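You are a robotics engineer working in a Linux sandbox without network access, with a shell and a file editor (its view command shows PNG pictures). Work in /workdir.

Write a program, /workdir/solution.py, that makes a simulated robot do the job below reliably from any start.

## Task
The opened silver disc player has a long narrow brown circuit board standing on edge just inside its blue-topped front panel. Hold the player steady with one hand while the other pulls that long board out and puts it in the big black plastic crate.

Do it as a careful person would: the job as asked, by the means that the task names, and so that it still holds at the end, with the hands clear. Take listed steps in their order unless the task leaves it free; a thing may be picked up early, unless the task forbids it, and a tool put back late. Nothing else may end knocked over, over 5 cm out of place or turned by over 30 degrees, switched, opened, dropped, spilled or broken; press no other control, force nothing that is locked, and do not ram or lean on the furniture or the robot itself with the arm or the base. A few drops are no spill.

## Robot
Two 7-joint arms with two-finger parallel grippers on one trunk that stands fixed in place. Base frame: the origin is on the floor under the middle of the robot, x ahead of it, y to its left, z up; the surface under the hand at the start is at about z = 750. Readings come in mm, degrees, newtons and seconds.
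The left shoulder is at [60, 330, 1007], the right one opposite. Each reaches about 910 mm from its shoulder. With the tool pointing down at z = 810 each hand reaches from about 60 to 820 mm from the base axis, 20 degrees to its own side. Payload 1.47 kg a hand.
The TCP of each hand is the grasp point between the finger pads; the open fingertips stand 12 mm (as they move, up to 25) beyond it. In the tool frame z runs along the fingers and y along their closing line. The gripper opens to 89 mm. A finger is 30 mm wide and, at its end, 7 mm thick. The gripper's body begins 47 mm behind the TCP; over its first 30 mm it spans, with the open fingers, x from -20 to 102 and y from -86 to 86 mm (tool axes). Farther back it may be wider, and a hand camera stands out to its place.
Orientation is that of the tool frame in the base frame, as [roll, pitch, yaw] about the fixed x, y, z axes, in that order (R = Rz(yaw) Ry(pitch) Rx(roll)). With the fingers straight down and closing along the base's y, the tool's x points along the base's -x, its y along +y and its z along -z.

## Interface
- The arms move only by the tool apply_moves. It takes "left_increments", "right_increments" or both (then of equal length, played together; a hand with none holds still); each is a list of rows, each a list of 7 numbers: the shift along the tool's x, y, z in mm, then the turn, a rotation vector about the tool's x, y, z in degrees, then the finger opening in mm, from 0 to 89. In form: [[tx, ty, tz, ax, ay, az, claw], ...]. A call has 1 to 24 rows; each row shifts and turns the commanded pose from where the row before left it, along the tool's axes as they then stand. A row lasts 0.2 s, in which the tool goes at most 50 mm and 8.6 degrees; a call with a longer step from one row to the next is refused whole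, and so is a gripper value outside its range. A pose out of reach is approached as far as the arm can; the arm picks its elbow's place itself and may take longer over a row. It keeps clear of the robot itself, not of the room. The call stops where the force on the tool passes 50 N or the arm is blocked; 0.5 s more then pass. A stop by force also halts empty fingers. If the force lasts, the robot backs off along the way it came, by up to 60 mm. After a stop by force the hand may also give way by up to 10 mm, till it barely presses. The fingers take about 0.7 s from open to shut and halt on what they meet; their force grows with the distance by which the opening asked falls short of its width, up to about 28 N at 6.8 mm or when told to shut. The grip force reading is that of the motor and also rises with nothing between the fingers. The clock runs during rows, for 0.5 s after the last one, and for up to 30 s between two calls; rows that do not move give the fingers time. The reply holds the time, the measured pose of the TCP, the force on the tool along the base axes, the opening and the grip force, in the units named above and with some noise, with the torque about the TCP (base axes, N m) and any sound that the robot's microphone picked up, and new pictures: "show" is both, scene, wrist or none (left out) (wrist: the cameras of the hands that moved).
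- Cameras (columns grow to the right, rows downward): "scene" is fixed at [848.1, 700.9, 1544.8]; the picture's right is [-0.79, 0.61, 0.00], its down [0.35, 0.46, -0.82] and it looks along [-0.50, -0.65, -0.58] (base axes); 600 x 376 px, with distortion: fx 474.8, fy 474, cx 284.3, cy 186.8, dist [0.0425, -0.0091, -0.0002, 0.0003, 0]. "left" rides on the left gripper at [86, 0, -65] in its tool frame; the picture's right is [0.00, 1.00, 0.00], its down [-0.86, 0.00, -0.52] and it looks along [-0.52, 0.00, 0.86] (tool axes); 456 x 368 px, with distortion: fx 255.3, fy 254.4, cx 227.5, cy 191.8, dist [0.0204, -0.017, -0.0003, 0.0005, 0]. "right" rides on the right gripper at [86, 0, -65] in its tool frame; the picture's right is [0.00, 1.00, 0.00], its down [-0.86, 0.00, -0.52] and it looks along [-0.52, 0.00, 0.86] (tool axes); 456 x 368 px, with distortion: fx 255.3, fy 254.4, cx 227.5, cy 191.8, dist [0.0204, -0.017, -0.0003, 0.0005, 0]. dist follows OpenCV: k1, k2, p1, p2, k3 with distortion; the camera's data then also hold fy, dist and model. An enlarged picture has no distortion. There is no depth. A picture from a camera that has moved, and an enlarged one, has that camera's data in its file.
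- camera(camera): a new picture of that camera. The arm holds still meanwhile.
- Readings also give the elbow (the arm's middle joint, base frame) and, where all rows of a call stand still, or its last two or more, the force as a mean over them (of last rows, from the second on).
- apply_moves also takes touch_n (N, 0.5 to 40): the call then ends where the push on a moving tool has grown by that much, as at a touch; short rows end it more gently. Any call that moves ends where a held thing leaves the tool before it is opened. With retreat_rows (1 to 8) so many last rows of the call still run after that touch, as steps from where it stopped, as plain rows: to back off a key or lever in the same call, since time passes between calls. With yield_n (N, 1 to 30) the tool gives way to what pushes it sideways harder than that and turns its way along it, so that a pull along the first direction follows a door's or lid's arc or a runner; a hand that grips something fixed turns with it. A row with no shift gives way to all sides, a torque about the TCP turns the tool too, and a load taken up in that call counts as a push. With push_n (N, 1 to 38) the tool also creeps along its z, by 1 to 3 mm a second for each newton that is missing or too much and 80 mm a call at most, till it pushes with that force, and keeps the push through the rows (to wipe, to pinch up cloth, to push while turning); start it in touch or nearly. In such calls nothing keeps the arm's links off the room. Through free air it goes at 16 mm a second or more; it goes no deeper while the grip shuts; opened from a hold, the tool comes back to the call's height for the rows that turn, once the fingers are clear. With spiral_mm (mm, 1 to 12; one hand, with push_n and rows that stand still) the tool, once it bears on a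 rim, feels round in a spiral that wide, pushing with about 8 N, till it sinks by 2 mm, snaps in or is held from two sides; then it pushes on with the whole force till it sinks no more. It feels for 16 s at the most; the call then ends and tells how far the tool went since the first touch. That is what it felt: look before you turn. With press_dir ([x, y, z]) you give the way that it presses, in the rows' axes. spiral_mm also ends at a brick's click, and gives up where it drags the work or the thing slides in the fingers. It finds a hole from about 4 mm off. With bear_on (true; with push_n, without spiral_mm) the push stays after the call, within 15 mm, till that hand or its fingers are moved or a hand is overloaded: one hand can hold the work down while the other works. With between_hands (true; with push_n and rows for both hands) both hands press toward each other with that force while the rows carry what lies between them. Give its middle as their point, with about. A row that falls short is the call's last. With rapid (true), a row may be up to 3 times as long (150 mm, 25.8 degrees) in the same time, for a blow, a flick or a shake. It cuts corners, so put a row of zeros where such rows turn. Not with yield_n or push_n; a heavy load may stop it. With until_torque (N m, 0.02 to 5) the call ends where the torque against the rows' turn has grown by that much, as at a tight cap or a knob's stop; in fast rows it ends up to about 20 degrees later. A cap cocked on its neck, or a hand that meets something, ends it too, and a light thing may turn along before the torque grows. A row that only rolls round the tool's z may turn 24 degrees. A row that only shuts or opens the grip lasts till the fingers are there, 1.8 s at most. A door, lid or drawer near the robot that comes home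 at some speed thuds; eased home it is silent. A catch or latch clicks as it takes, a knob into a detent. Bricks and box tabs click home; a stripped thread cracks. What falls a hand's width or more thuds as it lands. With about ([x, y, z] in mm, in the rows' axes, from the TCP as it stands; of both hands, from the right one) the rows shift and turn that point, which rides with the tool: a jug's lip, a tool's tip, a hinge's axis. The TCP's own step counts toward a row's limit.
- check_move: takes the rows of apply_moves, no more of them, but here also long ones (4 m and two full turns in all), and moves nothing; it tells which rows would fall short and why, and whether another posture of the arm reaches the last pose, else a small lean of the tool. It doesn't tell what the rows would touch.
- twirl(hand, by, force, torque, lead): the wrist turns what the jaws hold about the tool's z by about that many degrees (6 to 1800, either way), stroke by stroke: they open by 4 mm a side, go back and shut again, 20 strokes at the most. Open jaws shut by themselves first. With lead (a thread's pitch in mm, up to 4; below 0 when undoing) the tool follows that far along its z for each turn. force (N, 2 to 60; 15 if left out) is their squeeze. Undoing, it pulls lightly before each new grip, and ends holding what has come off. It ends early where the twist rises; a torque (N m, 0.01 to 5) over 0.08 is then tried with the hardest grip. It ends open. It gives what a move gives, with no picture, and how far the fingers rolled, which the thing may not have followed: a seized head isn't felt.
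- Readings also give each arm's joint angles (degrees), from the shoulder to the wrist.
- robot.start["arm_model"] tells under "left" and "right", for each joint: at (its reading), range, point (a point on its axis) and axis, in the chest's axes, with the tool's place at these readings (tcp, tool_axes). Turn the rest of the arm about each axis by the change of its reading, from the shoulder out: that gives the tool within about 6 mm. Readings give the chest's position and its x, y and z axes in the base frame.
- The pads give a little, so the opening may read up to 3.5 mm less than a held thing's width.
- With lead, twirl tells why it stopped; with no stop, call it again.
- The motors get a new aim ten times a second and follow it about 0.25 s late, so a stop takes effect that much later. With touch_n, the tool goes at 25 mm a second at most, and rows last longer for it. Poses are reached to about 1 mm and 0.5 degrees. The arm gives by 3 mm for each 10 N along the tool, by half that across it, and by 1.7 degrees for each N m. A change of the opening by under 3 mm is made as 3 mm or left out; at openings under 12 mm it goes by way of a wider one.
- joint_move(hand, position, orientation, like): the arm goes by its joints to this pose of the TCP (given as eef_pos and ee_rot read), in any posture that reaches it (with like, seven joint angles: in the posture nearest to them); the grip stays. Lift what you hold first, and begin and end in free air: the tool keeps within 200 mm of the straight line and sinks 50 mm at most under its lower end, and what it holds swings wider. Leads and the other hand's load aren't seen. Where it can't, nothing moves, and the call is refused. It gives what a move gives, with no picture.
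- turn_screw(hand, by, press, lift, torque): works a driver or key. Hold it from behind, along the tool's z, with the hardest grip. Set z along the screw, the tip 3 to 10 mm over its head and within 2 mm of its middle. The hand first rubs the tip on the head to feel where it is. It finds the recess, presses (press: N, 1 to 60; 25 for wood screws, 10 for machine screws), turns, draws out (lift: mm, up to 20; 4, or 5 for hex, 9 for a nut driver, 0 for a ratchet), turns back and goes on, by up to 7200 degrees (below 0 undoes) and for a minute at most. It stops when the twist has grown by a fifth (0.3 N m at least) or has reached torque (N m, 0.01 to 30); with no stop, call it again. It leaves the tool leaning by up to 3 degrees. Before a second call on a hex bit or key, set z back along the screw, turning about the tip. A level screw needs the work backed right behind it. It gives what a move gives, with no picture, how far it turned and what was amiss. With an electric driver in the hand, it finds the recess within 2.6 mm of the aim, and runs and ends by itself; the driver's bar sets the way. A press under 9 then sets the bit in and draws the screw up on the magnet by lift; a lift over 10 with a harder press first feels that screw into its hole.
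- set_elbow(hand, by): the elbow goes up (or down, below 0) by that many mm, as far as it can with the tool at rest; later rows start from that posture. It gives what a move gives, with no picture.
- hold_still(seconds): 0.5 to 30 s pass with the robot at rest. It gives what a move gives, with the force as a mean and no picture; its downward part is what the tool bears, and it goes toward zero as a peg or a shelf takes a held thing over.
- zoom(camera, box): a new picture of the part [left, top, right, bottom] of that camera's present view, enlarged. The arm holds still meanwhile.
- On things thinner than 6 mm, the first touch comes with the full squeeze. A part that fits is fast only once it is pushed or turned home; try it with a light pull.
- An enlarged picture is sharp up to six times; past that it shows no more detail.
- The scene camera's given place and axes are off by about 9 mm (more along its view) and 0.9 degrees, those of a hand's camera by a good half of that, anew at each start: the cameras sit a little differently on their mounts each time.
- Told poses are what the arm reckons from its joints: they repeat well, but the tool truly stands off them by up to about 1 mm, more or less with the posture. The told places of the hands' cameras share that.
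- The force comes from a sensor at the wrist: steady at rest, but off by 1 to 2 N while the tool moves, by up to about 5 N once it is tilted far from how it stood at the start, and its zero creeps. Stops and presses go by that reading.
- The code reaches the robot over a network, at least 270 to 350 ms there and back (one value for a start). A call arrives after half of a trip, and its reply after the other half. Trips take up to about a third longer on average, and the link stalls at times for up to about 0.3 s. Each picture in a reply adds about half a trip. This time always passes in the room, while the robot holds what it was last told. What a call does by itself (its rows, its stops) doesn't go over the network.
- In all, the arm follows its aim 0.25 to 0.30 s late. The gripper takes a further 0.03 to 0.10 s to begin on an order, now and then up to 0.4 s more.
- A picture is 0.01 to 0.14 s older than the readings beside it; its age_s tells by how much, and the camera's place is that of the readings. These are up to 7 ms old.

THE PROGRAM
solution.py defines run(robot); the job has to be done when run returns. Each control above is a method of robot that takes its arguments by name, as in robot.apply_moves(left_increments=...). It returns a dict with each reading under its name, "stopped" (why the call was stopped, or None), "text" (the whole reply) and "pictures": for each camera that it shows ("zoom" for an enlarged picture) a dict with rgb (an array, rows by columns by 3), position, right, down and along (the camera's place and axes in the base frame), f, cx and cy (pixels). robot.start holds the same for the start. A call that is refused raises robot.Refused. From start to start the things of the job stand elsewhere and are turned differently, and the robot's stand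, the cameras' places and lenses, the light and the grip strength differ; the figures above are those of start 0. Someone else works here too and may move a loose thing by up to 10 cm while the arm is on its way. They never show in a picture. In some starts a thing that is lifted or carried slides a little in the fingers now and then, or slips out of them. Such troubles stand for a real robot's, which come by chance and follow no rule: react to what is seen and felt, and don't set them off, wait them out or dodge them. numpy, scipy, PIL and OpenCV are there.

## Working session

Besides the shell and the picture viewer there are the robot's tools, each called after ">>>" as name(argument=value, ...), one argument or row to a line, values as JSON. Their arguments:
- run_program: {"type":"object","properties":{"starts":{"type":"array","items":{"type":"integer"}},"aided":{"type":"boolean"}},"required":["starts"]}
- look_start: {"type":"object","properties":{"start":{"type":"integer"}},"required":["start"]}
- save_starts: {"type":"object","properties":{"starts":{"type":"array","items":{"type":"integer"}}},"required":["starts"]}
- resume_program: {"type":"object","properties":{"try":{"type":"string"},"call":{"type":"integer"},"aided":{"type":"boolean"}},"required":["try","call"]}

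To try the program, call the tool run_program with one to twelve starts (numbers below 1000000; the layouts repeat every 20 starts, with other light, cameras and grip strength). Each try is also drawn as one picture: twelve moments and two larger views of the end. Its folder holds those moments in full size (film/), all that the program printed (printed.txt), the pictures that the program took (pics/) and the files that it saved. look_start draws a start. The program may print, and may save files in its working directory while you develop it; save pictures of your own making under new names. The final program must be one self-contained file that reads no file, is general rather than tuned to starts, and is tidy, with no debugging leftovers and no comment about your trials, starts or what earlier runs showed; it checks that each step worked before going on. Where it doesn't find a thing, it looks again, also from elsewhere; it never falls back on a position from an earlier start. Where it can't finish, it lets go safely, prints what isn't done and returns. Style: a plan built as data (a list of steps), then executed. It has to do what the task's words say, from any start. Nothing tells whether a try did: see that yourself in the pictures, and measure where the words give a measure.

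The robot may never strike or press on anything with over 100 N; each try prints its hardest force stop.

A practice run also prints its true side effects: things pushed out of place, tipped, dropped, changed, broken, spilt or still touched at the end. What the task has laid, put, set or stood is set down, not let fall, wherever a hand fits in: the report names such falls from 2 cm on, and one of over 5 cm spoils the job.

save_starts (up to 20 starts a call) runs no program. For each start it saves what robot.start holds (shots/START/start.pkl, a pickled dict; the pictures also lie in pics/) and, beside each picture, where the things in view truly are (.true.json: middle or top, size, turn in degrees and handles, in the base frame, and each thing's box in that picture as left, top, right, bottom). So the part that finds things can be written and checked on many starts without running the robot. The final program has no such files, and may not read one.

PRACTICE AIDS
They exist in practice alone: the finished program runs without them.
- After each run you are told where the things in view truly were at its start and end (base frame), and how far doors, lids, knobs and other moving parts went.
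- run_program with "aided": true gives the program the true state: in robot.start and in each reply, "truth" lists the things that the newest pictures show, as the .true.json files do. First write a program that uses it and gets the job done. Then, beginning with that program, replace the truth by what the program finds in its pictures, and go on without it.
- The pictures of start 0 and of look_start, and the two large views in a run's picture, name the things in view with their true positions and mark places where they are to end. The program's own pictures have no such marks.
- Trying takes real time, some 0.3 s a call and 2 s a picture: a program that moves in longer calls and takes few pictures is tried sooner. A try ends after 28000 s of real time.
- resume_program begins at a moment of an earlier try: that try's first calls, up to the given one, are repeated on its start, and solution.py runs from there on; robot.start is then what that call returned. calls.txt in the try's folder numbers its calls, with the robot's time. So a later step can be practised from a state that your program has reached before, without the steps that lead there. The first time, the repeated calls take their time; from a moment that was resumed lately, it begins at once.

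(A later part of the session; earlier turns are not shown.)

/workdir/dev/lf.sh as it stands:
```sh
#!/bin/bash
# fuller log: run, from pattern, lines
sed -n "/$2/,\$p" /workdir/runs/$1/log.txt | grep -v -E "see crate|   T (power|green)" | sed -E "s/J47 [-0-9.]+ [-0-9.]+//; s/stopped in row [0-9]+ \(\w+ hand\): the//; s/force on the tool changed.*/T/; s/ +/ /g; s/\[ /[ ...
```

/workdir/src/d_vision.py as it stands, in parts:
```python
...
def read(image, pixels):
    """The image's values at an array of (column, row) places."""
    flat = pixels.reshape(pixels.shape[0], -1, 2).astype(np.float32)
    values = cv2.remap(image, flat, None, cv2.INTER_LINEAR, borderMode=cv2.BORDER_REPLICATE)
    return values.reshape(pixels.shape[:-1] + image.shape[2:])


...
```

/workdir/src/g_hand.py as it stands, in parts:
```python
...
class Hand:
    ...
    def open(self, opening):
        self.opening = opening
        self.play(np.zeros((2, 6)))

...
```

>>> run_program(
  starts=[0,1,2,4,9,10],
  aided=true,
)

```text
start 0: the program ran to its end; ended at 313 s after 136 calls; force stops 0; side effects: none; picture: runs/036_start0/film.png
truly, at the start (base frame, mm): opened disc player middle [434.0, 288.0, 778.0], turned 124.0 degrees; long front panel board middle [483.0, 230.0, 781.0], turned 124.0 degrees; plastic crate middle [450.0, -132.0, 835.0], turned -180.0 degrees; white loom plug middle [327.0, 277.0, 770.0], turned 124.0 degrees; green logic board middle [330.0, 226.0, 766.0], turned 124.0 degrees; red wiring loom middle [384.0, 349.0, 772.0]
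truly, at the end (base frame, mm): opened disc player middle [433.0, 289.0, 778.0], turned 124.0 degrees; long front panel board middle [448.0, -125.0, 775.0], turned -122.0 degrees; plastic crate middle [450.0, -132.0, 835.0], turned -180.0 degrees; dusty circuit board middle [440.0, -590.0, 757.0], turned 87.0 degrees; red wiring loom middle [384.0, 348.0, 772.0]; adapter cover middle [580.0, -410.0, 787.0], turned 102.0 degrees; white loom plug middle [326.0, 279.0, 771.0], turned 125.0 degrees; power supply board middle [523.0, 361.0, 772.0], turned 124.0 degrees; fan rotor middle [600.0, -550.0, 763.0], turned to 0.0 degrees (shut 0.0, open 360.0); cooling fan middle [600.0, -550.0, 762.0], turned 90.0 degrees; wall adapter middle [575.0, -419.0, 761.0], turned 102.0 degrees
truly, parts that move: fan rotor turns from 0 (shut) to 360 (open) degrees: 0 at the start, 0 to 0 on the way, 0 at the end
dropped at 157 [605.6 331.8 965.8]
Could not lift the board: forced.
Could not see the board in the crate: it lies elsewhere.
Could not see the board in the crate: it lies elsewhere.
Done: the board lies in the crate.

start 1: the program ran to its end; ended at 357 s after 155 calls; force stops 1, the hardest at 52 N; side effects: none; picture: runs/036_start1/film.png
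truly, at the start (base frame, mm): opened disc player middle [384.0, 188.0, 778.0], turned 124.0 degrees; long front panel board middle [433.0, 130.0, 781.0], turned 124.0 degrees; plastic crate middle [400.0, -233.0, 835.0], turned 180.0 degrees; medium transformer middle [630.0, -180.0, 774.0], turned 105.0 degrees; red wiring loom middle [334.0, 249.0, 772.0]
truly, at the end (base frame, mm): opened disc player middle [383.0, 189.0, 778.0], turned 124.0 degrees; long front panel board middle [393.0, -249.0, 775.0], turned -129.0 degrees; plastic crate middle [396.0, -262.0, 835.0], turned 176.0 degrees; tied cable bundle middle [390.0, 480.0, 756.0], turned 115.0 degrees; adapter cover middle [530.0, -510.0, 787.0], turned 102.0 degrees; wall adapter middle [525.0, -519.0, 761.0], turned 102.0 degrees; dusty circuit board middle [390.0, -690.0, 757.0], turned 87.0 degrees; fan rotor middle [550.0, -650.0, 763.0], turned to 0.0 degrees (shut 0.0, open 360.0); cooling fan middle [550.0, -650.0, 762.0], turned 90.0 degrees; red wiring loom middle [334.0, 249.0, 772.0]
truly, parts that move: fan rotor turns from 0 (shut) to 360 (open) degrees: 0 at the start, 0 to 0 on the way, 0 at the end
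dropped at 222 [ 550.3  222.6 1028.6]
Could not lift the board: forced.
Could not see the board in the crate: it lies elsewhere.
Could not carry the board: stopped in row 13 (right hand): the force on the tool passed its limit at 52 N (the readings are from after the stop); the commanded pose is now the measured one.
Could not carry the board: the board has swung in the fingers.
Could not see the board in the crate: it lies elsewhere.
Could not carry the board: the crate has been moved.
Done: the board lies in the crate.

start 2: the program ran to its end; ended at 241 s after 106 calls; force stops 0; side effects: none; picture: runs/036_start2/film.png
truly, at the start (base frame, mm): opened disc player middle [384.0, 238.0, 778.0], turned 124.0 degrees; long front panel board middle [433.0, 180.0, 781.0], turned 124.0 degrees; plastic crate middle [400.0, -182.0, 835.0], turned -180.0 degrees
truly, at the end (base frame, mm): opened disc player middle [385.0, 238.0, 778.0], turned 124.0 degrees; long front panel board middle [373.0, -202.0, 774.0], turned 98.0 degrees; plastic crate middle [400.0, -182.0, 835.0], turned -180.0 degrees; tied cable bundle middle [390.0, 530.0, 756.0], turned 115.0 degrees; adapter cover middle [530.0, -460.0, 787.0], turned 102.0 degrees; dusty circuit board middle [390.0, -640.0, 757.0], turned 87.0 degrees; wall adapter middle [525.0, -469.0, 761.0], turned 102.0 degrees; red wiring loom middle [335.0, 299.0, 772.0]; fan rotor middle [550.0, -600.0, 763.0], turned to 0.0 degrees (shut 0.0, open 360.0); cooling fan middle [550.0, -600.0, 762.0], turned 90.0 degrees; power supply board middle [475.0, 310.0, 772.0], turned 124.0 degrees
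truly, parts that move: fan rotor turns from 0 (shut) to 360 (open) degrees: 0 at the start, 0 to 0 on the way, 0 at the end
dropped at 109 [547.5 269.3 916.9]
Could not lift the board: forced.
Could not see the board in the crate: it lies elsewhere.
Done: the board lies in the crate.

start 4: the program ran to its end; ended at 239 s after 105 calls; force stops 0; side effects: none; picture: runs/036_start4/film.png
truly, at the start (base frame, mm): opened disc player middle [384.0, 238.0, 778.0], turned 124.0 degrees; long front panel board middle [433.0, 180.0, 781.0], turned 124.0 degrees; plastic crate middle [400.0, -183.0, 835.0], turned 180.0 degrees; white loom plug middle [278.0, 227.0, 770.0], turned 124.0 degrees; red wiring loom middle [334.0, 299.0, 772.0]; green logic board middle [281.0, 176.0, 766.0], turned 124.0 degrees; power supply board middle [474.0, 310.0, 772.0], turned 124.0 degrees
truly, at the end (base frame, mm): opened disc player middle [383.0, 240.0, 778.0], turned 124.0 degrees; long front panel board middle [372.0, -204.0, 775.0], turned 133.0 degrees; plastic crate middle [400.0, -183.0, 835.0], turned 180.0 degrees; tied cable bundle middle [390.0, 530.0, 756.0], turned 115.0 degrees; adapter cover middle [530.0, -460.0, 787.0], turned 102.0 degrees; dusty circuit board middle [390.0, -640.0, 757.0], turned 87.0 degrees; wall adapter middle [525.0, -469.0, 761.0], turned 102.0 degrees; red wiring loom middle [334.0, 300.0, 772.0]; fan rotor middle [550.0, -600.0, 763.0], turned to 0.0 degrees (shut 0.0, open 360.0); cooling fan middle [550.0, -600.0, 762.0], turned 90.0 degrees; power supply board middle [473.0, 312.0, 772.0], turned 124.0 degrees
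truly, parts that move: fan rotor turns from 0 (shut) to 360 (open) degrees: 0 at the start, 0 to 0 on the way, 0 at the end
dropped at 70 [550.7 275.3 877.5]
Could not pull the board out: forced.
Could not see the board in the crate: it lies elsewhere.
Done: the board lies in the crate.

start 9: the program ran to its end; ended at 971 s after 418 calls; force stops 0; side effects: long front panel board was let fall 4 cm into its place; picture: runs/036_start9/film.png
truly, at the start (base frame, mm): opened disc player middle [384.0, 188.0, 778.0], turned 124.0 degrees; long front panel board middle [433.0, 130.0, 781.0], turned 124.0 degrees; plastic crate middle [400.0, -233.0, 835.0], turned 180.0 degrees
truly, at the end (base frame, mm): opened disc player middle [393.0, 185.0, 778.0], turned 127.0 degrees; long front panel board middle [429.0, 151.0, 776.0], turned 132.0 degrees; plastic crate middle [400.0, -233.0, 835.0], turned 180.0 degrees; tied cable bundle middle [390.0, 480.0, 756.0], turned 115.0 degrees; adapter cover middle [530.0, -510.0, 787.0], turned 102.0 degrees; wall adapter middle [525.0, -519.0, 761.0], turned 102.0 degrees; dusty circuit board middle [390.0, -690.0, 757.0], turned 87.0 degrees; fan rotor middle [550.0, -650.0, 763.0], turned to 0.0 degrees (shut 0.0, open 360.0); cooling fan middle [550.0, -650.0, 762.0], turned 90.0 degrees; red wiring loom middle [341.0, 243.0, 772.0]
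truly, parts that move: fan rotor turns from 0 (shut) to 360 (open) degrees: 0 at the start, 0 to 0 on the way, 0 at the end
dropped at 46 [555.4 231.3 856.2]
Could not pull the board out: forced.
Could not see the board in the crate: it lies elsewhere.
Could not grip the board: there is no way to take the board from where it is.
Could not see the board in the crate: it lies elsewhere.
Could not grip the board: the fingers did not get the board.
Could not see the board in the crate: it lies elsewhere.
Could not grip the board: there is no way to take the board from where it is.
Could not see the board in the crate: it lies elsewhere.
Could not grip the board: there is no way to take the board from where it is.
Could not see the board in the crate: it lies elsewhere.
Could not grip the board: there is no way to take the board from where it is.
Could not see the board in the crate: it lies elsewhere.
Could not grip the board: there is no way to take the board from where it is.
Could not see the board in the crate: it lies elsewhere.
Could not grip the board: the right hand did not get where it was sent.
Could not see the board in the crate: it lies elsewhere.
Could not grip the board: there is no way to take the board from where it is.
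Could not see the board in the crate: it lies elsewhere.
Could not grip the board: there is no way to take the board from where it is.
Could not see the board in the crate: it lies elsewhere.
Could not grip the board: there is no way to take the board from where it is.
Could not find the board again: it is not to be seen.
Could not see the board in the crate: it lies elsewhere.
Could not grip the board: there is no way to take the board from where it is.
Could not see the board in the crate: it lies elsewhere.
Not done: share the work between the hands; hold the player; measure where the board is; grip the board; pull the board out; choose a route; clear the way; lift the board; carry the board; set the board down; let go; find the board again; move the hands clear; see the board in the crate

start 10: the program ran to its end; ended at 214 s after 95 calls; force stops 0; side effects: none; picture: runs/036_start10/film.png
truly, at the start (base frame, mm): opened disc player middle [384.0, 238.0, 778.0], turned 124.0 degrees; long front panel board middle [433.0, 180.0, 781.0], turned 124.0 degrees; plastic crate middle [400.0, -182.0, 835.0], turned -180.0 degrees; white loom plug middle [277.0, 227.0, 770.0], turned 124.0 degrees; red wiring loom middle [334.0, 299.0, 772.0]; green logic board middle [281.0, 176.0, 766.0], turned 124.0 degrees
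truly, at the end (base frame, mm): opened disc player middle [383.0, 238.0, 778.0], turned 124.0 degrees; long front panel board middle [394.0, -163.0, 775.0], turned 129.0 degrees; plastic crate middle [399.0, -184.0, 835.0], turned -180.0 degrees; tied cable bundle middle [390.0, 530.0, 756.0], turned 115.0 degrees; adapter cover middle [530.0, -460.0, 787.0], turned 102.0 degrees; dusty circuit board middle [390.0, -640.0, 757.0], turned 87.0 degrees; wall adapter middle [525.0, -469.0, 761.0], turned 102.0 degrees; red wiring loom middle [334.0, 299.0, 772.0]; fan rotor middle [550.0, -600.0, 763.0], turned to 0.0 degrees (shut 0.0, open 360.0); cooling fan middle [550.0, -600.0, 762.0], turned 90.0 degrees; power supply board middle [474.0, 310.0, 772.0], turned 124.0 degrees
truly, parts that move: fan rotor turns from 0 (shut) to 360 (open) degrees: 0 at the start, 0 to 0 on the way, 0 at the end
dropped at 316 [ 528.4  163.7 1038.5]
Could not carry the board: forced.
Could not see the board in the crate: it lies elsewhere.
Done: the board lies in the crate.
```

```bash
cd /workdir && echo START1; grep -E "board \[|TRUE" runs/036_start1/log.txt | head -2 | sed -E "s/ +/ /g"; dev/lf.sh 036_start1 "^find the board" 400 | sed -n '/^grip the/,$p' | grep -v "see disc" | head -36; echo START9; grep -E "board \[|TRUE|grip (left|right)|swing" runs/036_start9/log.txt | sed -E "s/ +/ /g" | cut -c1-140 | head -24
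```

```text
START1
 board [428.9 133.7 768.9] in player [-70.4 -6.7 19.1] x [0.72, 0.0, -0.69] y [-0.0, 1.0, 0.01] [48, 42, 46]
 TRUE [427.0, 141.0, 775.0] 124.0 46 est [427.3 142.2 775.8] 46
grip the board
 172.8 r 12 [556.4 173.5 907.5] [180. -30. 88.] F [-0.7 -0.3 0. ] w 88.4 
 175.5 r 3 [553.6 210.8 843.5] [-179.8 -29.6 87.9] F [-0.6 -0.4 0. ] w 22.4 
 178.1 r 2 t3 [555.8 232.5 803.9] [179.7 -29.7 88.1] F [-0.3 -0.2 0. ] w 22.4 
 181.8 r 12 y1 [555.4 233.2 810.3] [-176.9 -27.7 88.6] F [-0.9 -0.4 0.5] w 4.1 
 grip right 173 [557.5 233.6 803.6] 22 crate
pull the board out
 183.4 r 4 [555.5 232.9 816.2] [-177.2 -27.8 88.7] F [-0.5 -0.3 -0.3] w 4.1 
 185.0 r 4 [555.4 232.8 821.5] [-177.2 -27.9 88.7] F [-0.5 -0.2 -0.3] w 4.1 
 187.9 r 10 [554.4 236. 888.7] [-176.5 -27.4 88.4] F [-0.3 -0.4 -0.3] w 4.1 
lift the board
 190.5 r 9 [540.8 219.2 1035.1] [-176.4 -27.4 88.3] F [-0.6 -0.3 -0.6] w 4.1 
carry the board
 194.6 r 15 [551.5 -55.4 1079.7] [175.9 -31.3 83.2] F [-1.2 -0.6 0.5] w 4.1 force on the tool passed its limit at 5 
 !! Setback(' force on the tool passed its limit at 52 N (the readings are from after the stop); the commanded pose is now the measured one'
lift the board
 196.1 r 3 [552.3 -55.4 1079.5] [176.1 -31.6 83.2] F [-0.1 -0.7 0.1] w 4.1 
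carry the board
 198.6 r 5 [540.9 -151.5 1036.9] [179.7 -30.7 78.8] F [0.9 2.3 2. ] w 4.1 
 swing (np.float64(218.28116453021698), np.float64(106.08530851175746))
 !! Setback('the board has swung in the fingers')
choose a route
clear the way
 201.7 l 2 [431. 342. 792.2] [179.9 -0.1 -146. ] F [0. -0.1 -0.1] w 20.1 
 203.4 l 4 [431.2 342.2 817.5] [179.9 -0.1 -146. ] F [0. 0. -0.1] w 20.1 
 204.8 l 3 [431.5 342.2 880.6] [179.9 -0.1 -146. ] F [0.3 0. 0. ] w 20.1 
 208.5 l 14 [350.8 520.9 1119.2] [179.6 0. -45.2] F [0.3 0.2 -0.1] w 20.1 
lift the board
 212.4 r 9 [541. -151.9 1159.3] [-179.9 -30. 79.1] F [-0.3 -0.3 -0.4] w 4.1 
carry the board
 216.7 r 13 [531.7 78.1 1037.5] [-125.6 -8.2 43.8] F [-0.7 -0.5 -1.2] w 4.1 
set the board down
 218.4 r 1 [531.1 78.1 1022. ] [-125.6 -8.3 44.3] F [-0.2 -0.4 -1.1] w 4.1 
 225.5 r 5 t4 [530.3 77.6 866.4] [-125.8 -8. 44.3] F [-0.9 -0.2 -0.7] w 4.1 
 228.3 r 2 t2.5 [530.7 77.8 828.2] [-125.9 -8. 44.3] F [-0.3 -0.5 0.9] w 4.1 T
 229.4 r 1 [530.7 77.6 826.1] [-125.7 -7.9 44.2] F [-0.2 -0.7 0.4] w 3.7 
START9
 grip right 166 [556.8 229. 806.6] 14 crate
 board [430.5 137.9 789.4] in player [-61.2 -2.2 39.1] x [-0.24, -0.15, -0.96] y [-0.11, 0.99, -0.13] [25, 30, 34]
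 TRUE [428.0, 151.0, 776.0] 132.0 14 est [426.6 147.9 786.3] 16
 grip right 196 [530.5 267.3 826.1] 14 crate
 board [427. 140.5 808.2] in player [-57.6 -0.9 58.1] x [-0.05, 0.15, 0.99] y [-0.1, 0.98, -0.15] [24, 7, 38]
 TRUE [428.0, 152.0, 776.0] 132.0 14 est [436.6 135. 809.3] 171
 grip right 90 [565.2 236.9 828. ] 15 crate
 board [430.4 139.6 794.3] in player [-60.2 -3.1 44. ] x [0.23, 0.2, 0.95] y [-0.11, 0.98, -0.18] [41, 23, 34]
 TRUE [428.0, 152.0, 776.0] 132.0 14 est [439.3 134.3 798.4] 162
 grip right 90 [565.1 235.6 830.1] 15 crate
 board [430.9 139.6 786.6] in player [-60.6 -3.2 36.3] x [-0.24, -0.16, -0.96] y [-0.11, 0.99, -0.13] [32, 22, 35]
 TRUE [428.0, 152.0, 776.0] 132.0 14 est [426.9 149.5 783.5] 17
 grip right 196 [530.3 269.5 823.1] 14 crate
 board [431. 139.5 786. ] in player [-60.8 -3.4 35.8] x [-0.23, -0.15, -0.96] y [-0.11, 0.99, -0.12] [29, 28, 37]
 TRUE [428.0, 152.0, 776.0] 132.0 14 est [427.1 149.4 782.9] 16
 grip right 196 [531. 269.3 821.3] 14 crate
 board [431.1 139.3 787.2] in player [-60.6 -3.4 37. ] x [-0.23, -0.15, -0.96] y [-0.11, 0.99, -0.13] [29, 26, 36]
 TRUE [428.0, 151.0, 776.0] 132.0 14 est [427.1 149.3 784.2] 16
 grip right 196 [531. 269. 823.2] 14 crate
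 board [430.7 142.8 810. ] in player [-57.1 -5.5 59.8] x [-0.06, 0.14, 0.99] y [-0.1, 0.98, -0.15] [28, 15, 35]
 TRUE [428.0, 151.0, 776.0] 132.0 14 est [440.4 137.4 811. ] 171
 grip right 44 [565.8 235.4 803.8] 15 crate
 board [431.4 139.1 789.8] in player [-60.5 -3.8 39.6] x [-0.23, -0.19, -0.96] y [-0.11, 0.98, -0.16] [27, 25, 36]
 TRUE [428.0, 151.0, 776.0] 132.0 14 est [427.5 149.1 786.9] 17
```

View /workdir/runs/036_start1/film.png

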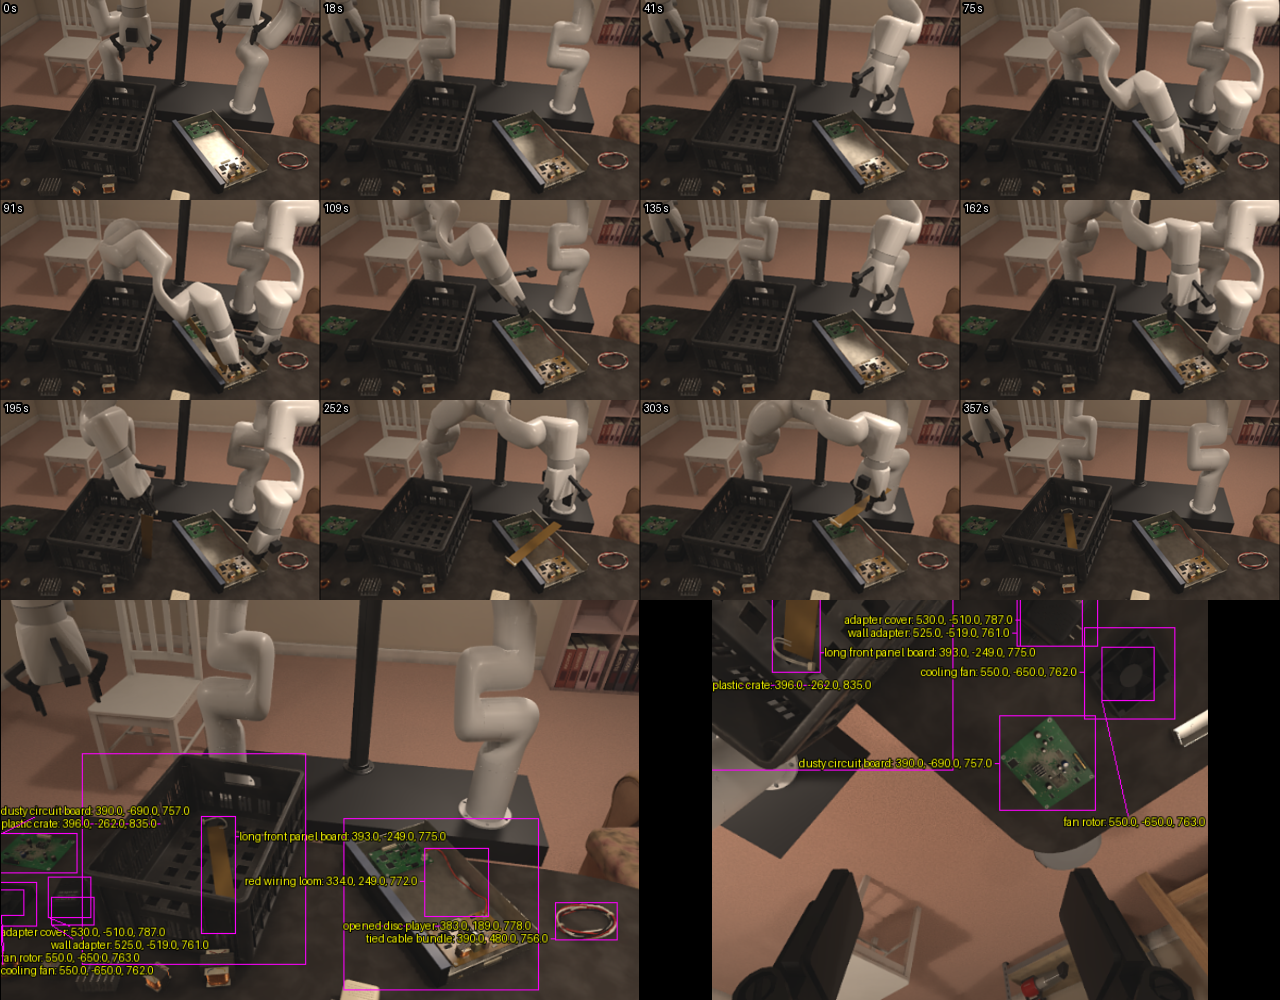

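```bash
cd /workdir && python - <<'E'
import glob,re
for f in sorted(glob.glob('runs/02[2-9]_*/log.txt')+glob.glob('runs/03*/log.txt')):
    L=open(f).read().split('\n'); last=None
    for i,l in enumerate(L):
        if ' board [' in l: last=re.sub(r' +',' ',l[l.index('in player')+10:l.rindex('[')])
        if re.match(r'   grip (left|right)',l) and 'yield' in L[i-1] and last:
            g=lambda s:[float(x) for x in re.findall(r'-?\d+\.\d*',s[s.index('['):])[:10]]
            a,b=g(L[i-2]),g(L[i-1]); rest=L[i:i+16]
            sw=[re.findall(r'\d+\.\d',x)[1] for x in rest if 'swing (' in x]
            print(f[5:-8],last[:48],l.split()[1][0],l.split()[2],'op',a[9],'tilt',a[4],'d',[round(y-x,1) for x,y in zip(a[:3],b[:3])],'w',b[9],sw,'SLIP' if any('Slipped' in x for x in rest) else '')
E
python dev/t13.py 036_start1 036_start0 036_start4 036_start2
```

```text
025_start2 [-76.6 28.9 43.9] x [0.59, 0.07, -0.8] y [-0.0,  r 190 op 20.4 tilt -21.4 d [-0.3, -0.1, 0.3] w 5.3 [] 
025_start6 [-64.6 18.9 43.4] x [0.6, 0.03, -0.8] y [0.07, 0 r 190 op 20.0 tilt -21.9 d [-0.1, -0.4, 0.3] w 4.4 [] 
027_start5 [-67.2 -1.2 18.2] x [0.91, 0.0, -0.41] y [-0.02, l 120 op 14.3 tilt 20.4 d [0.2, 0.3, -0.1] w 4.8 [] SLIP
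027_start5 [-64.4 -17.4 20.4] x [1.0, 0.03, -0.03] y [-0.03 l 123 op 13.7 tilt -3.0 d [-0.1, 0.0, -0.1] w 4.8 [] 
029_start5 [-66.7 -1.5 17.7] x [0.91, 0.0, -0.41] y [-0.02, l 120 op 14.3 tilt 20.3 d [0.5, -0.3, -0.3] w 4.8 [] 
029_start5 [-70.6 12.8 21.5] x [0.69, -0.03, -0.72] y [0.02 r 189 op 20.4 tilt -25.7 d [1.8, -0.3, 4.3] w 4.5 [] 
030_start5 [-66.3 -1.7 17.9] x [0.91, 0.0, -0.41] y [-0.02, l 119 op 14.3 tilt 11.5 d [0.7, 1.1, 0.1] w 4.8 [] 
033_start0 [-86.8 -3.1 30.9] x [0.09, 0.02, -1.0] y [0.0, 1 l 161 op 13.7 tilt -5.0 d [-0.6, -0.1, -0.1] w 4.8 [] SLIP
033_start0 [-70.1 -3.8 16.7] x [0.73, -0.0, -0.68] y [0.0,  l 109 op 21.6 tilt -3.1 d [-1.4, 0.6, 3.9] w 4.4 ['9.5'] 
033_start2 [-84.7 2.8 31.2] x [0.21, 0.01, -0.98] y [0.0, 1 r 196 op 13.7 tilt -25.1 d [-0.5, 0.5, 0.0] w 4.8 [] 
036_start0 [-67.2 -5.6 20.2] x [0.89, -0.01, -0.46] y [-0.0 l 120 op 13.7 tilt 23.2 d [0.2, 0.1, 0.0] w 4.8 [] 
036_start1 [-70.4 -6.7 19.1] x [0.72, 0.0, -0.69] y [-0.0,  r 173 op 22.4 tilt -29.7 d [-0.4, 0.7, 6.4] w 4.1 ['106.0'] 
036_start2 [-81.1 7.2 26.6] x [0.2, -0.03, -0.98] y [0.02,  r 185 op 14.9 tilt -26.3 d [-0.2, -0.3, -0.1] w 4.3 [] 
036_start4 [-82.6 3.5 27.9] x [0.32, -0.04, -0.95] y [0.0,  r 193 op 16.9 tilt -26.8 d [0.0, -0.2, -0.4] w 4.4 [] 
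036_start1/sw1 0 0 (-66, 0) None 0.18
036_start1/sw2 0 0 (-66, 0) None 0.2
036_start1/sw3 0 1750 (92, 22) (106, 'far end dz', -257) 0.22
036_start1/sw4 1887 1897 (1, 0) None 0.2
036_start1/sw5 -798 32 (-3, 23) None 0.23
036_start0/sw1 3919 4950 (-3, 4) None 0.22
036_start0/sw2 4210 5355 (-1, 4) None 0.22
036_start4/sw1 0 0 (-84, 0) None 0.22
036_start4/sw2 0 0 (-84, 0) None 0.25
036_start2/sw1 0 0 (-78, 0) None 0.21
036_start2/sw2 0 0 (8, 0) None 0.2
```

View /workdir/dev/m.png

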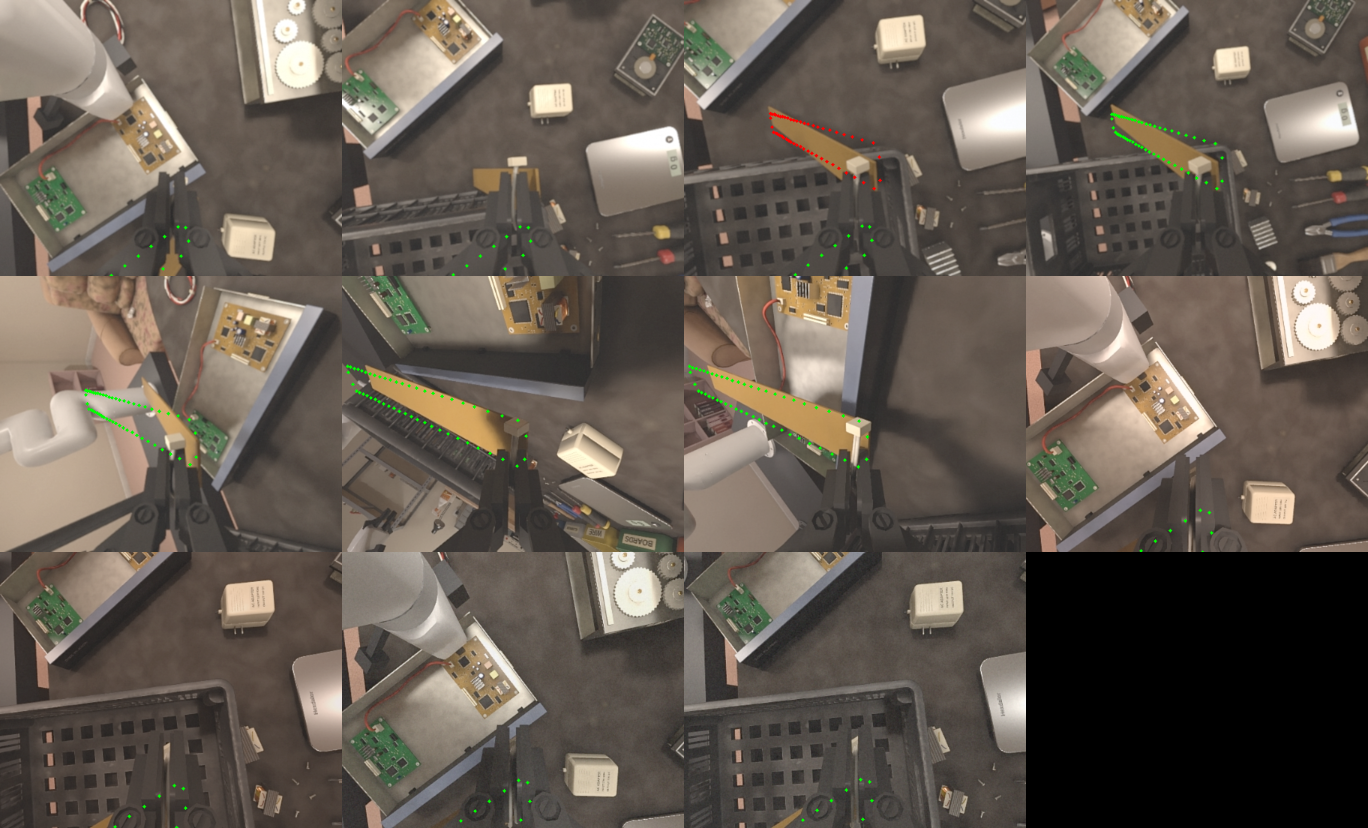

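```bash
cd /workdir && cat mk.sh && wc -l src/*.py && cat src/a_head.py src/b_geom.py src/c_models.py
```

```text
#!/bin/bash
cd /workdir; cat src/[a-h]_*.py > solution.py; for f in "$@"; do cat dev/$f.py >> solution.py; done; python -m pyflakes solution.py 2>/dev/null | head; python -c "import ast;ast.parse(open('solution.py').read())"
   16 src/a_head.py
   80 src/b_geom.py
   38 src/c_models.py
  244 src/d_vision.py
   95 src/e_room.py
  217 src/f_plan.py
  144 src/g_hand.py
  351 src/h_job.py
 1185 total
"""Pull the long board out of the opened disc player and set it down in the crate.

One hand pinches a wall of the player and presses it onto the table. The board stands too
close behind the front panel for a finger, so the other hand takes it by the stiff loop of
wire at its end. Lengths are in mm, angles in degrees, poses in the base frame.
"""
import itertools
from collections import Counter, namedtuple

import cv2
import numpy as np
from scipy.spatial.transform import Rotation

X, Y, Z = np.eye(3)
TABLE = 750.0


# ---------------------------------------------------------------- geometry

def turn(axis, degrees):
    return Rotation.from_rotvec(np.asarray(axis, float) * degrees, degrees=True).as_matrix()


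def heading(vector):
    return float(np.degrees(np.arctan2(vector[1], vector[0])))


def wrap(degrees):
    return (degrees + 180.0) % 360.0 - 180.0


def unit(vector):
    return vector / np.maximum(np.linalg.norm(vector, axis=-1, keepdims=True), 1e-9)


def rotation_vector(matrix):
    return Rotation.from_matrix(matrix).as_rotvec(degrees=True)


def polyline(corners, spacing):
    """Evenly spaced points along a line through the corners."""
    corners = np.array(corners, float)
    lengths = np.r_[0, np.cumsum(np.linalg.norm(np.diff(corners, axis=0), axis=1))]
    places = np.arange(0, lengths[-1], spacing)
    return np.column_stack([np.interp(places, lengths, column) for column in corners.T])


class Pose:
    """A frame: its origin p, and its axes as the columns of R."""

    def __init__(self, p, R):
        self.p, self.R = np.array(p, float), np.array(R, float)

    def __call__(self, points):
        return np.asarray(points, float) @ self.R.T + self.p

    def __matmul__(self, other):
        return Pose(self(other.p), self.R @ other.R)

    def inverse(self):
        return Pose(-self.p @ self.R, self.R.T)

    def shifted(self, shift):
        return Pose(self.p + shift, self.R)

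    def turned(self, axis, degrees):
        """Turned about one of its own axes."""
        return Pose(self.p, self.R @ turn(axis, degrees))

    def nudged(self, step):
        """Shifted by step[:3] and turned about its origin by the rotation vector step[3:]."""
        return Pose(self.p + step[:3], turn(step[3:], 1) @ self.R)

    def backed(self, distance):
        return self.shifted(-distance * self.R[:, 2])

    def at_height(self, z):
        return self.shifted((z - self.p[2]) * Z)

    def gap(self, other):
        """The distance and the angle between two poses."""
        return (np.linalg.norm(other.p - self.p),
                np.linalg.norm(rotation_vector(self.R.T @ other.R)))

    @property
    def yaw(self):
        return heading(self.R[:, 0])


def pointing_down(point, yaw, tilt=0.0):
    """A tool pose with its x heading along yaw; a positive tilt swings the fingers that way."""
    return Pose(point, turn(Z, yaw) @ turn(X, 180) @ turn(Y, tilt))


def on_table(pose):
    return Pose([*pose.p[:2], TABLE], turn(Z, pose.yaw))


# ---------------------------------------------------------------- what the things look like

# A level rectangle in a thing's own frame, and the cue that sets it off from what is round it.
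Face = namedtuple("Face", "cue x y z")

# period: the turn after which it looks the same; freedom: how far a fit may shift and turn it;
# proof: how many edge points a picture must confirm for the thing to count as found.
Model = namedtuple("Model", "name faces period freedom proof")
STANDING = np.array([50.0, 50.0, 1.0, 0.05, 0.05, 10.0])
LOOSE = np.array([50.0, 50.0, 25.0, 30.0, 30.0, 10.0])

# The player's frame lies on the table under its middle; x runs from the front panel to the rear.
PLAYER = Model("disc player", [
    Face("blue", (-108, -88), (-175, 175), 56),
    Face("ochre", (-58, 77), (-157.5, -72.5), 11),
    Face("green", (-54, 66), (80, 160), 11),
], 360, STANDING, 40)

# The crate's frame lies on the table under its middle; x runs along its length.
CRATE = Model("crate", [
    Face("light", (-185, 185), (-148, -139), 172),
    Face("light", (-185, 185), (139, 148), 172),
    Face("light", (-198.5, -189), (-135, 135), 172),
    Face("light", (189, 198.5), (-135, 135), 172),
    *(Face("dark", (x - 12.5, x + 12.5), (y - 12.5, y + 12.5), 13)
      for x in 42.6 * np.arange(-3.5, 4) for y in 48.4 * np.arange(-2, 3)),
], 180, STANDING, 120)

# The board's frame lies in its middle; z stands out of the face that carries the wire loop,
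# y runs away from the loop's end, and x points to the edge that is lowest in the player.
BOARD = Model("board", [Face("ochre", (-19, 19), (-160, 160), 0)], 180, LOOSE, 22)
SLOT = Pose([-87, -4, 31], turn(Y, 90))
LOOP = polyline([[-8.5, -149, 1], [-21, -149, 1], [-26.5, -153, 6], [-21, -159.5, 17],
                 [-9, -163.5, 22], [1, -164, 22], [25, -163, 17]], 2.0)
LOOP_WAY = turn(X, 36) @ Z
LOOP_THICKNESS = 5.0
```

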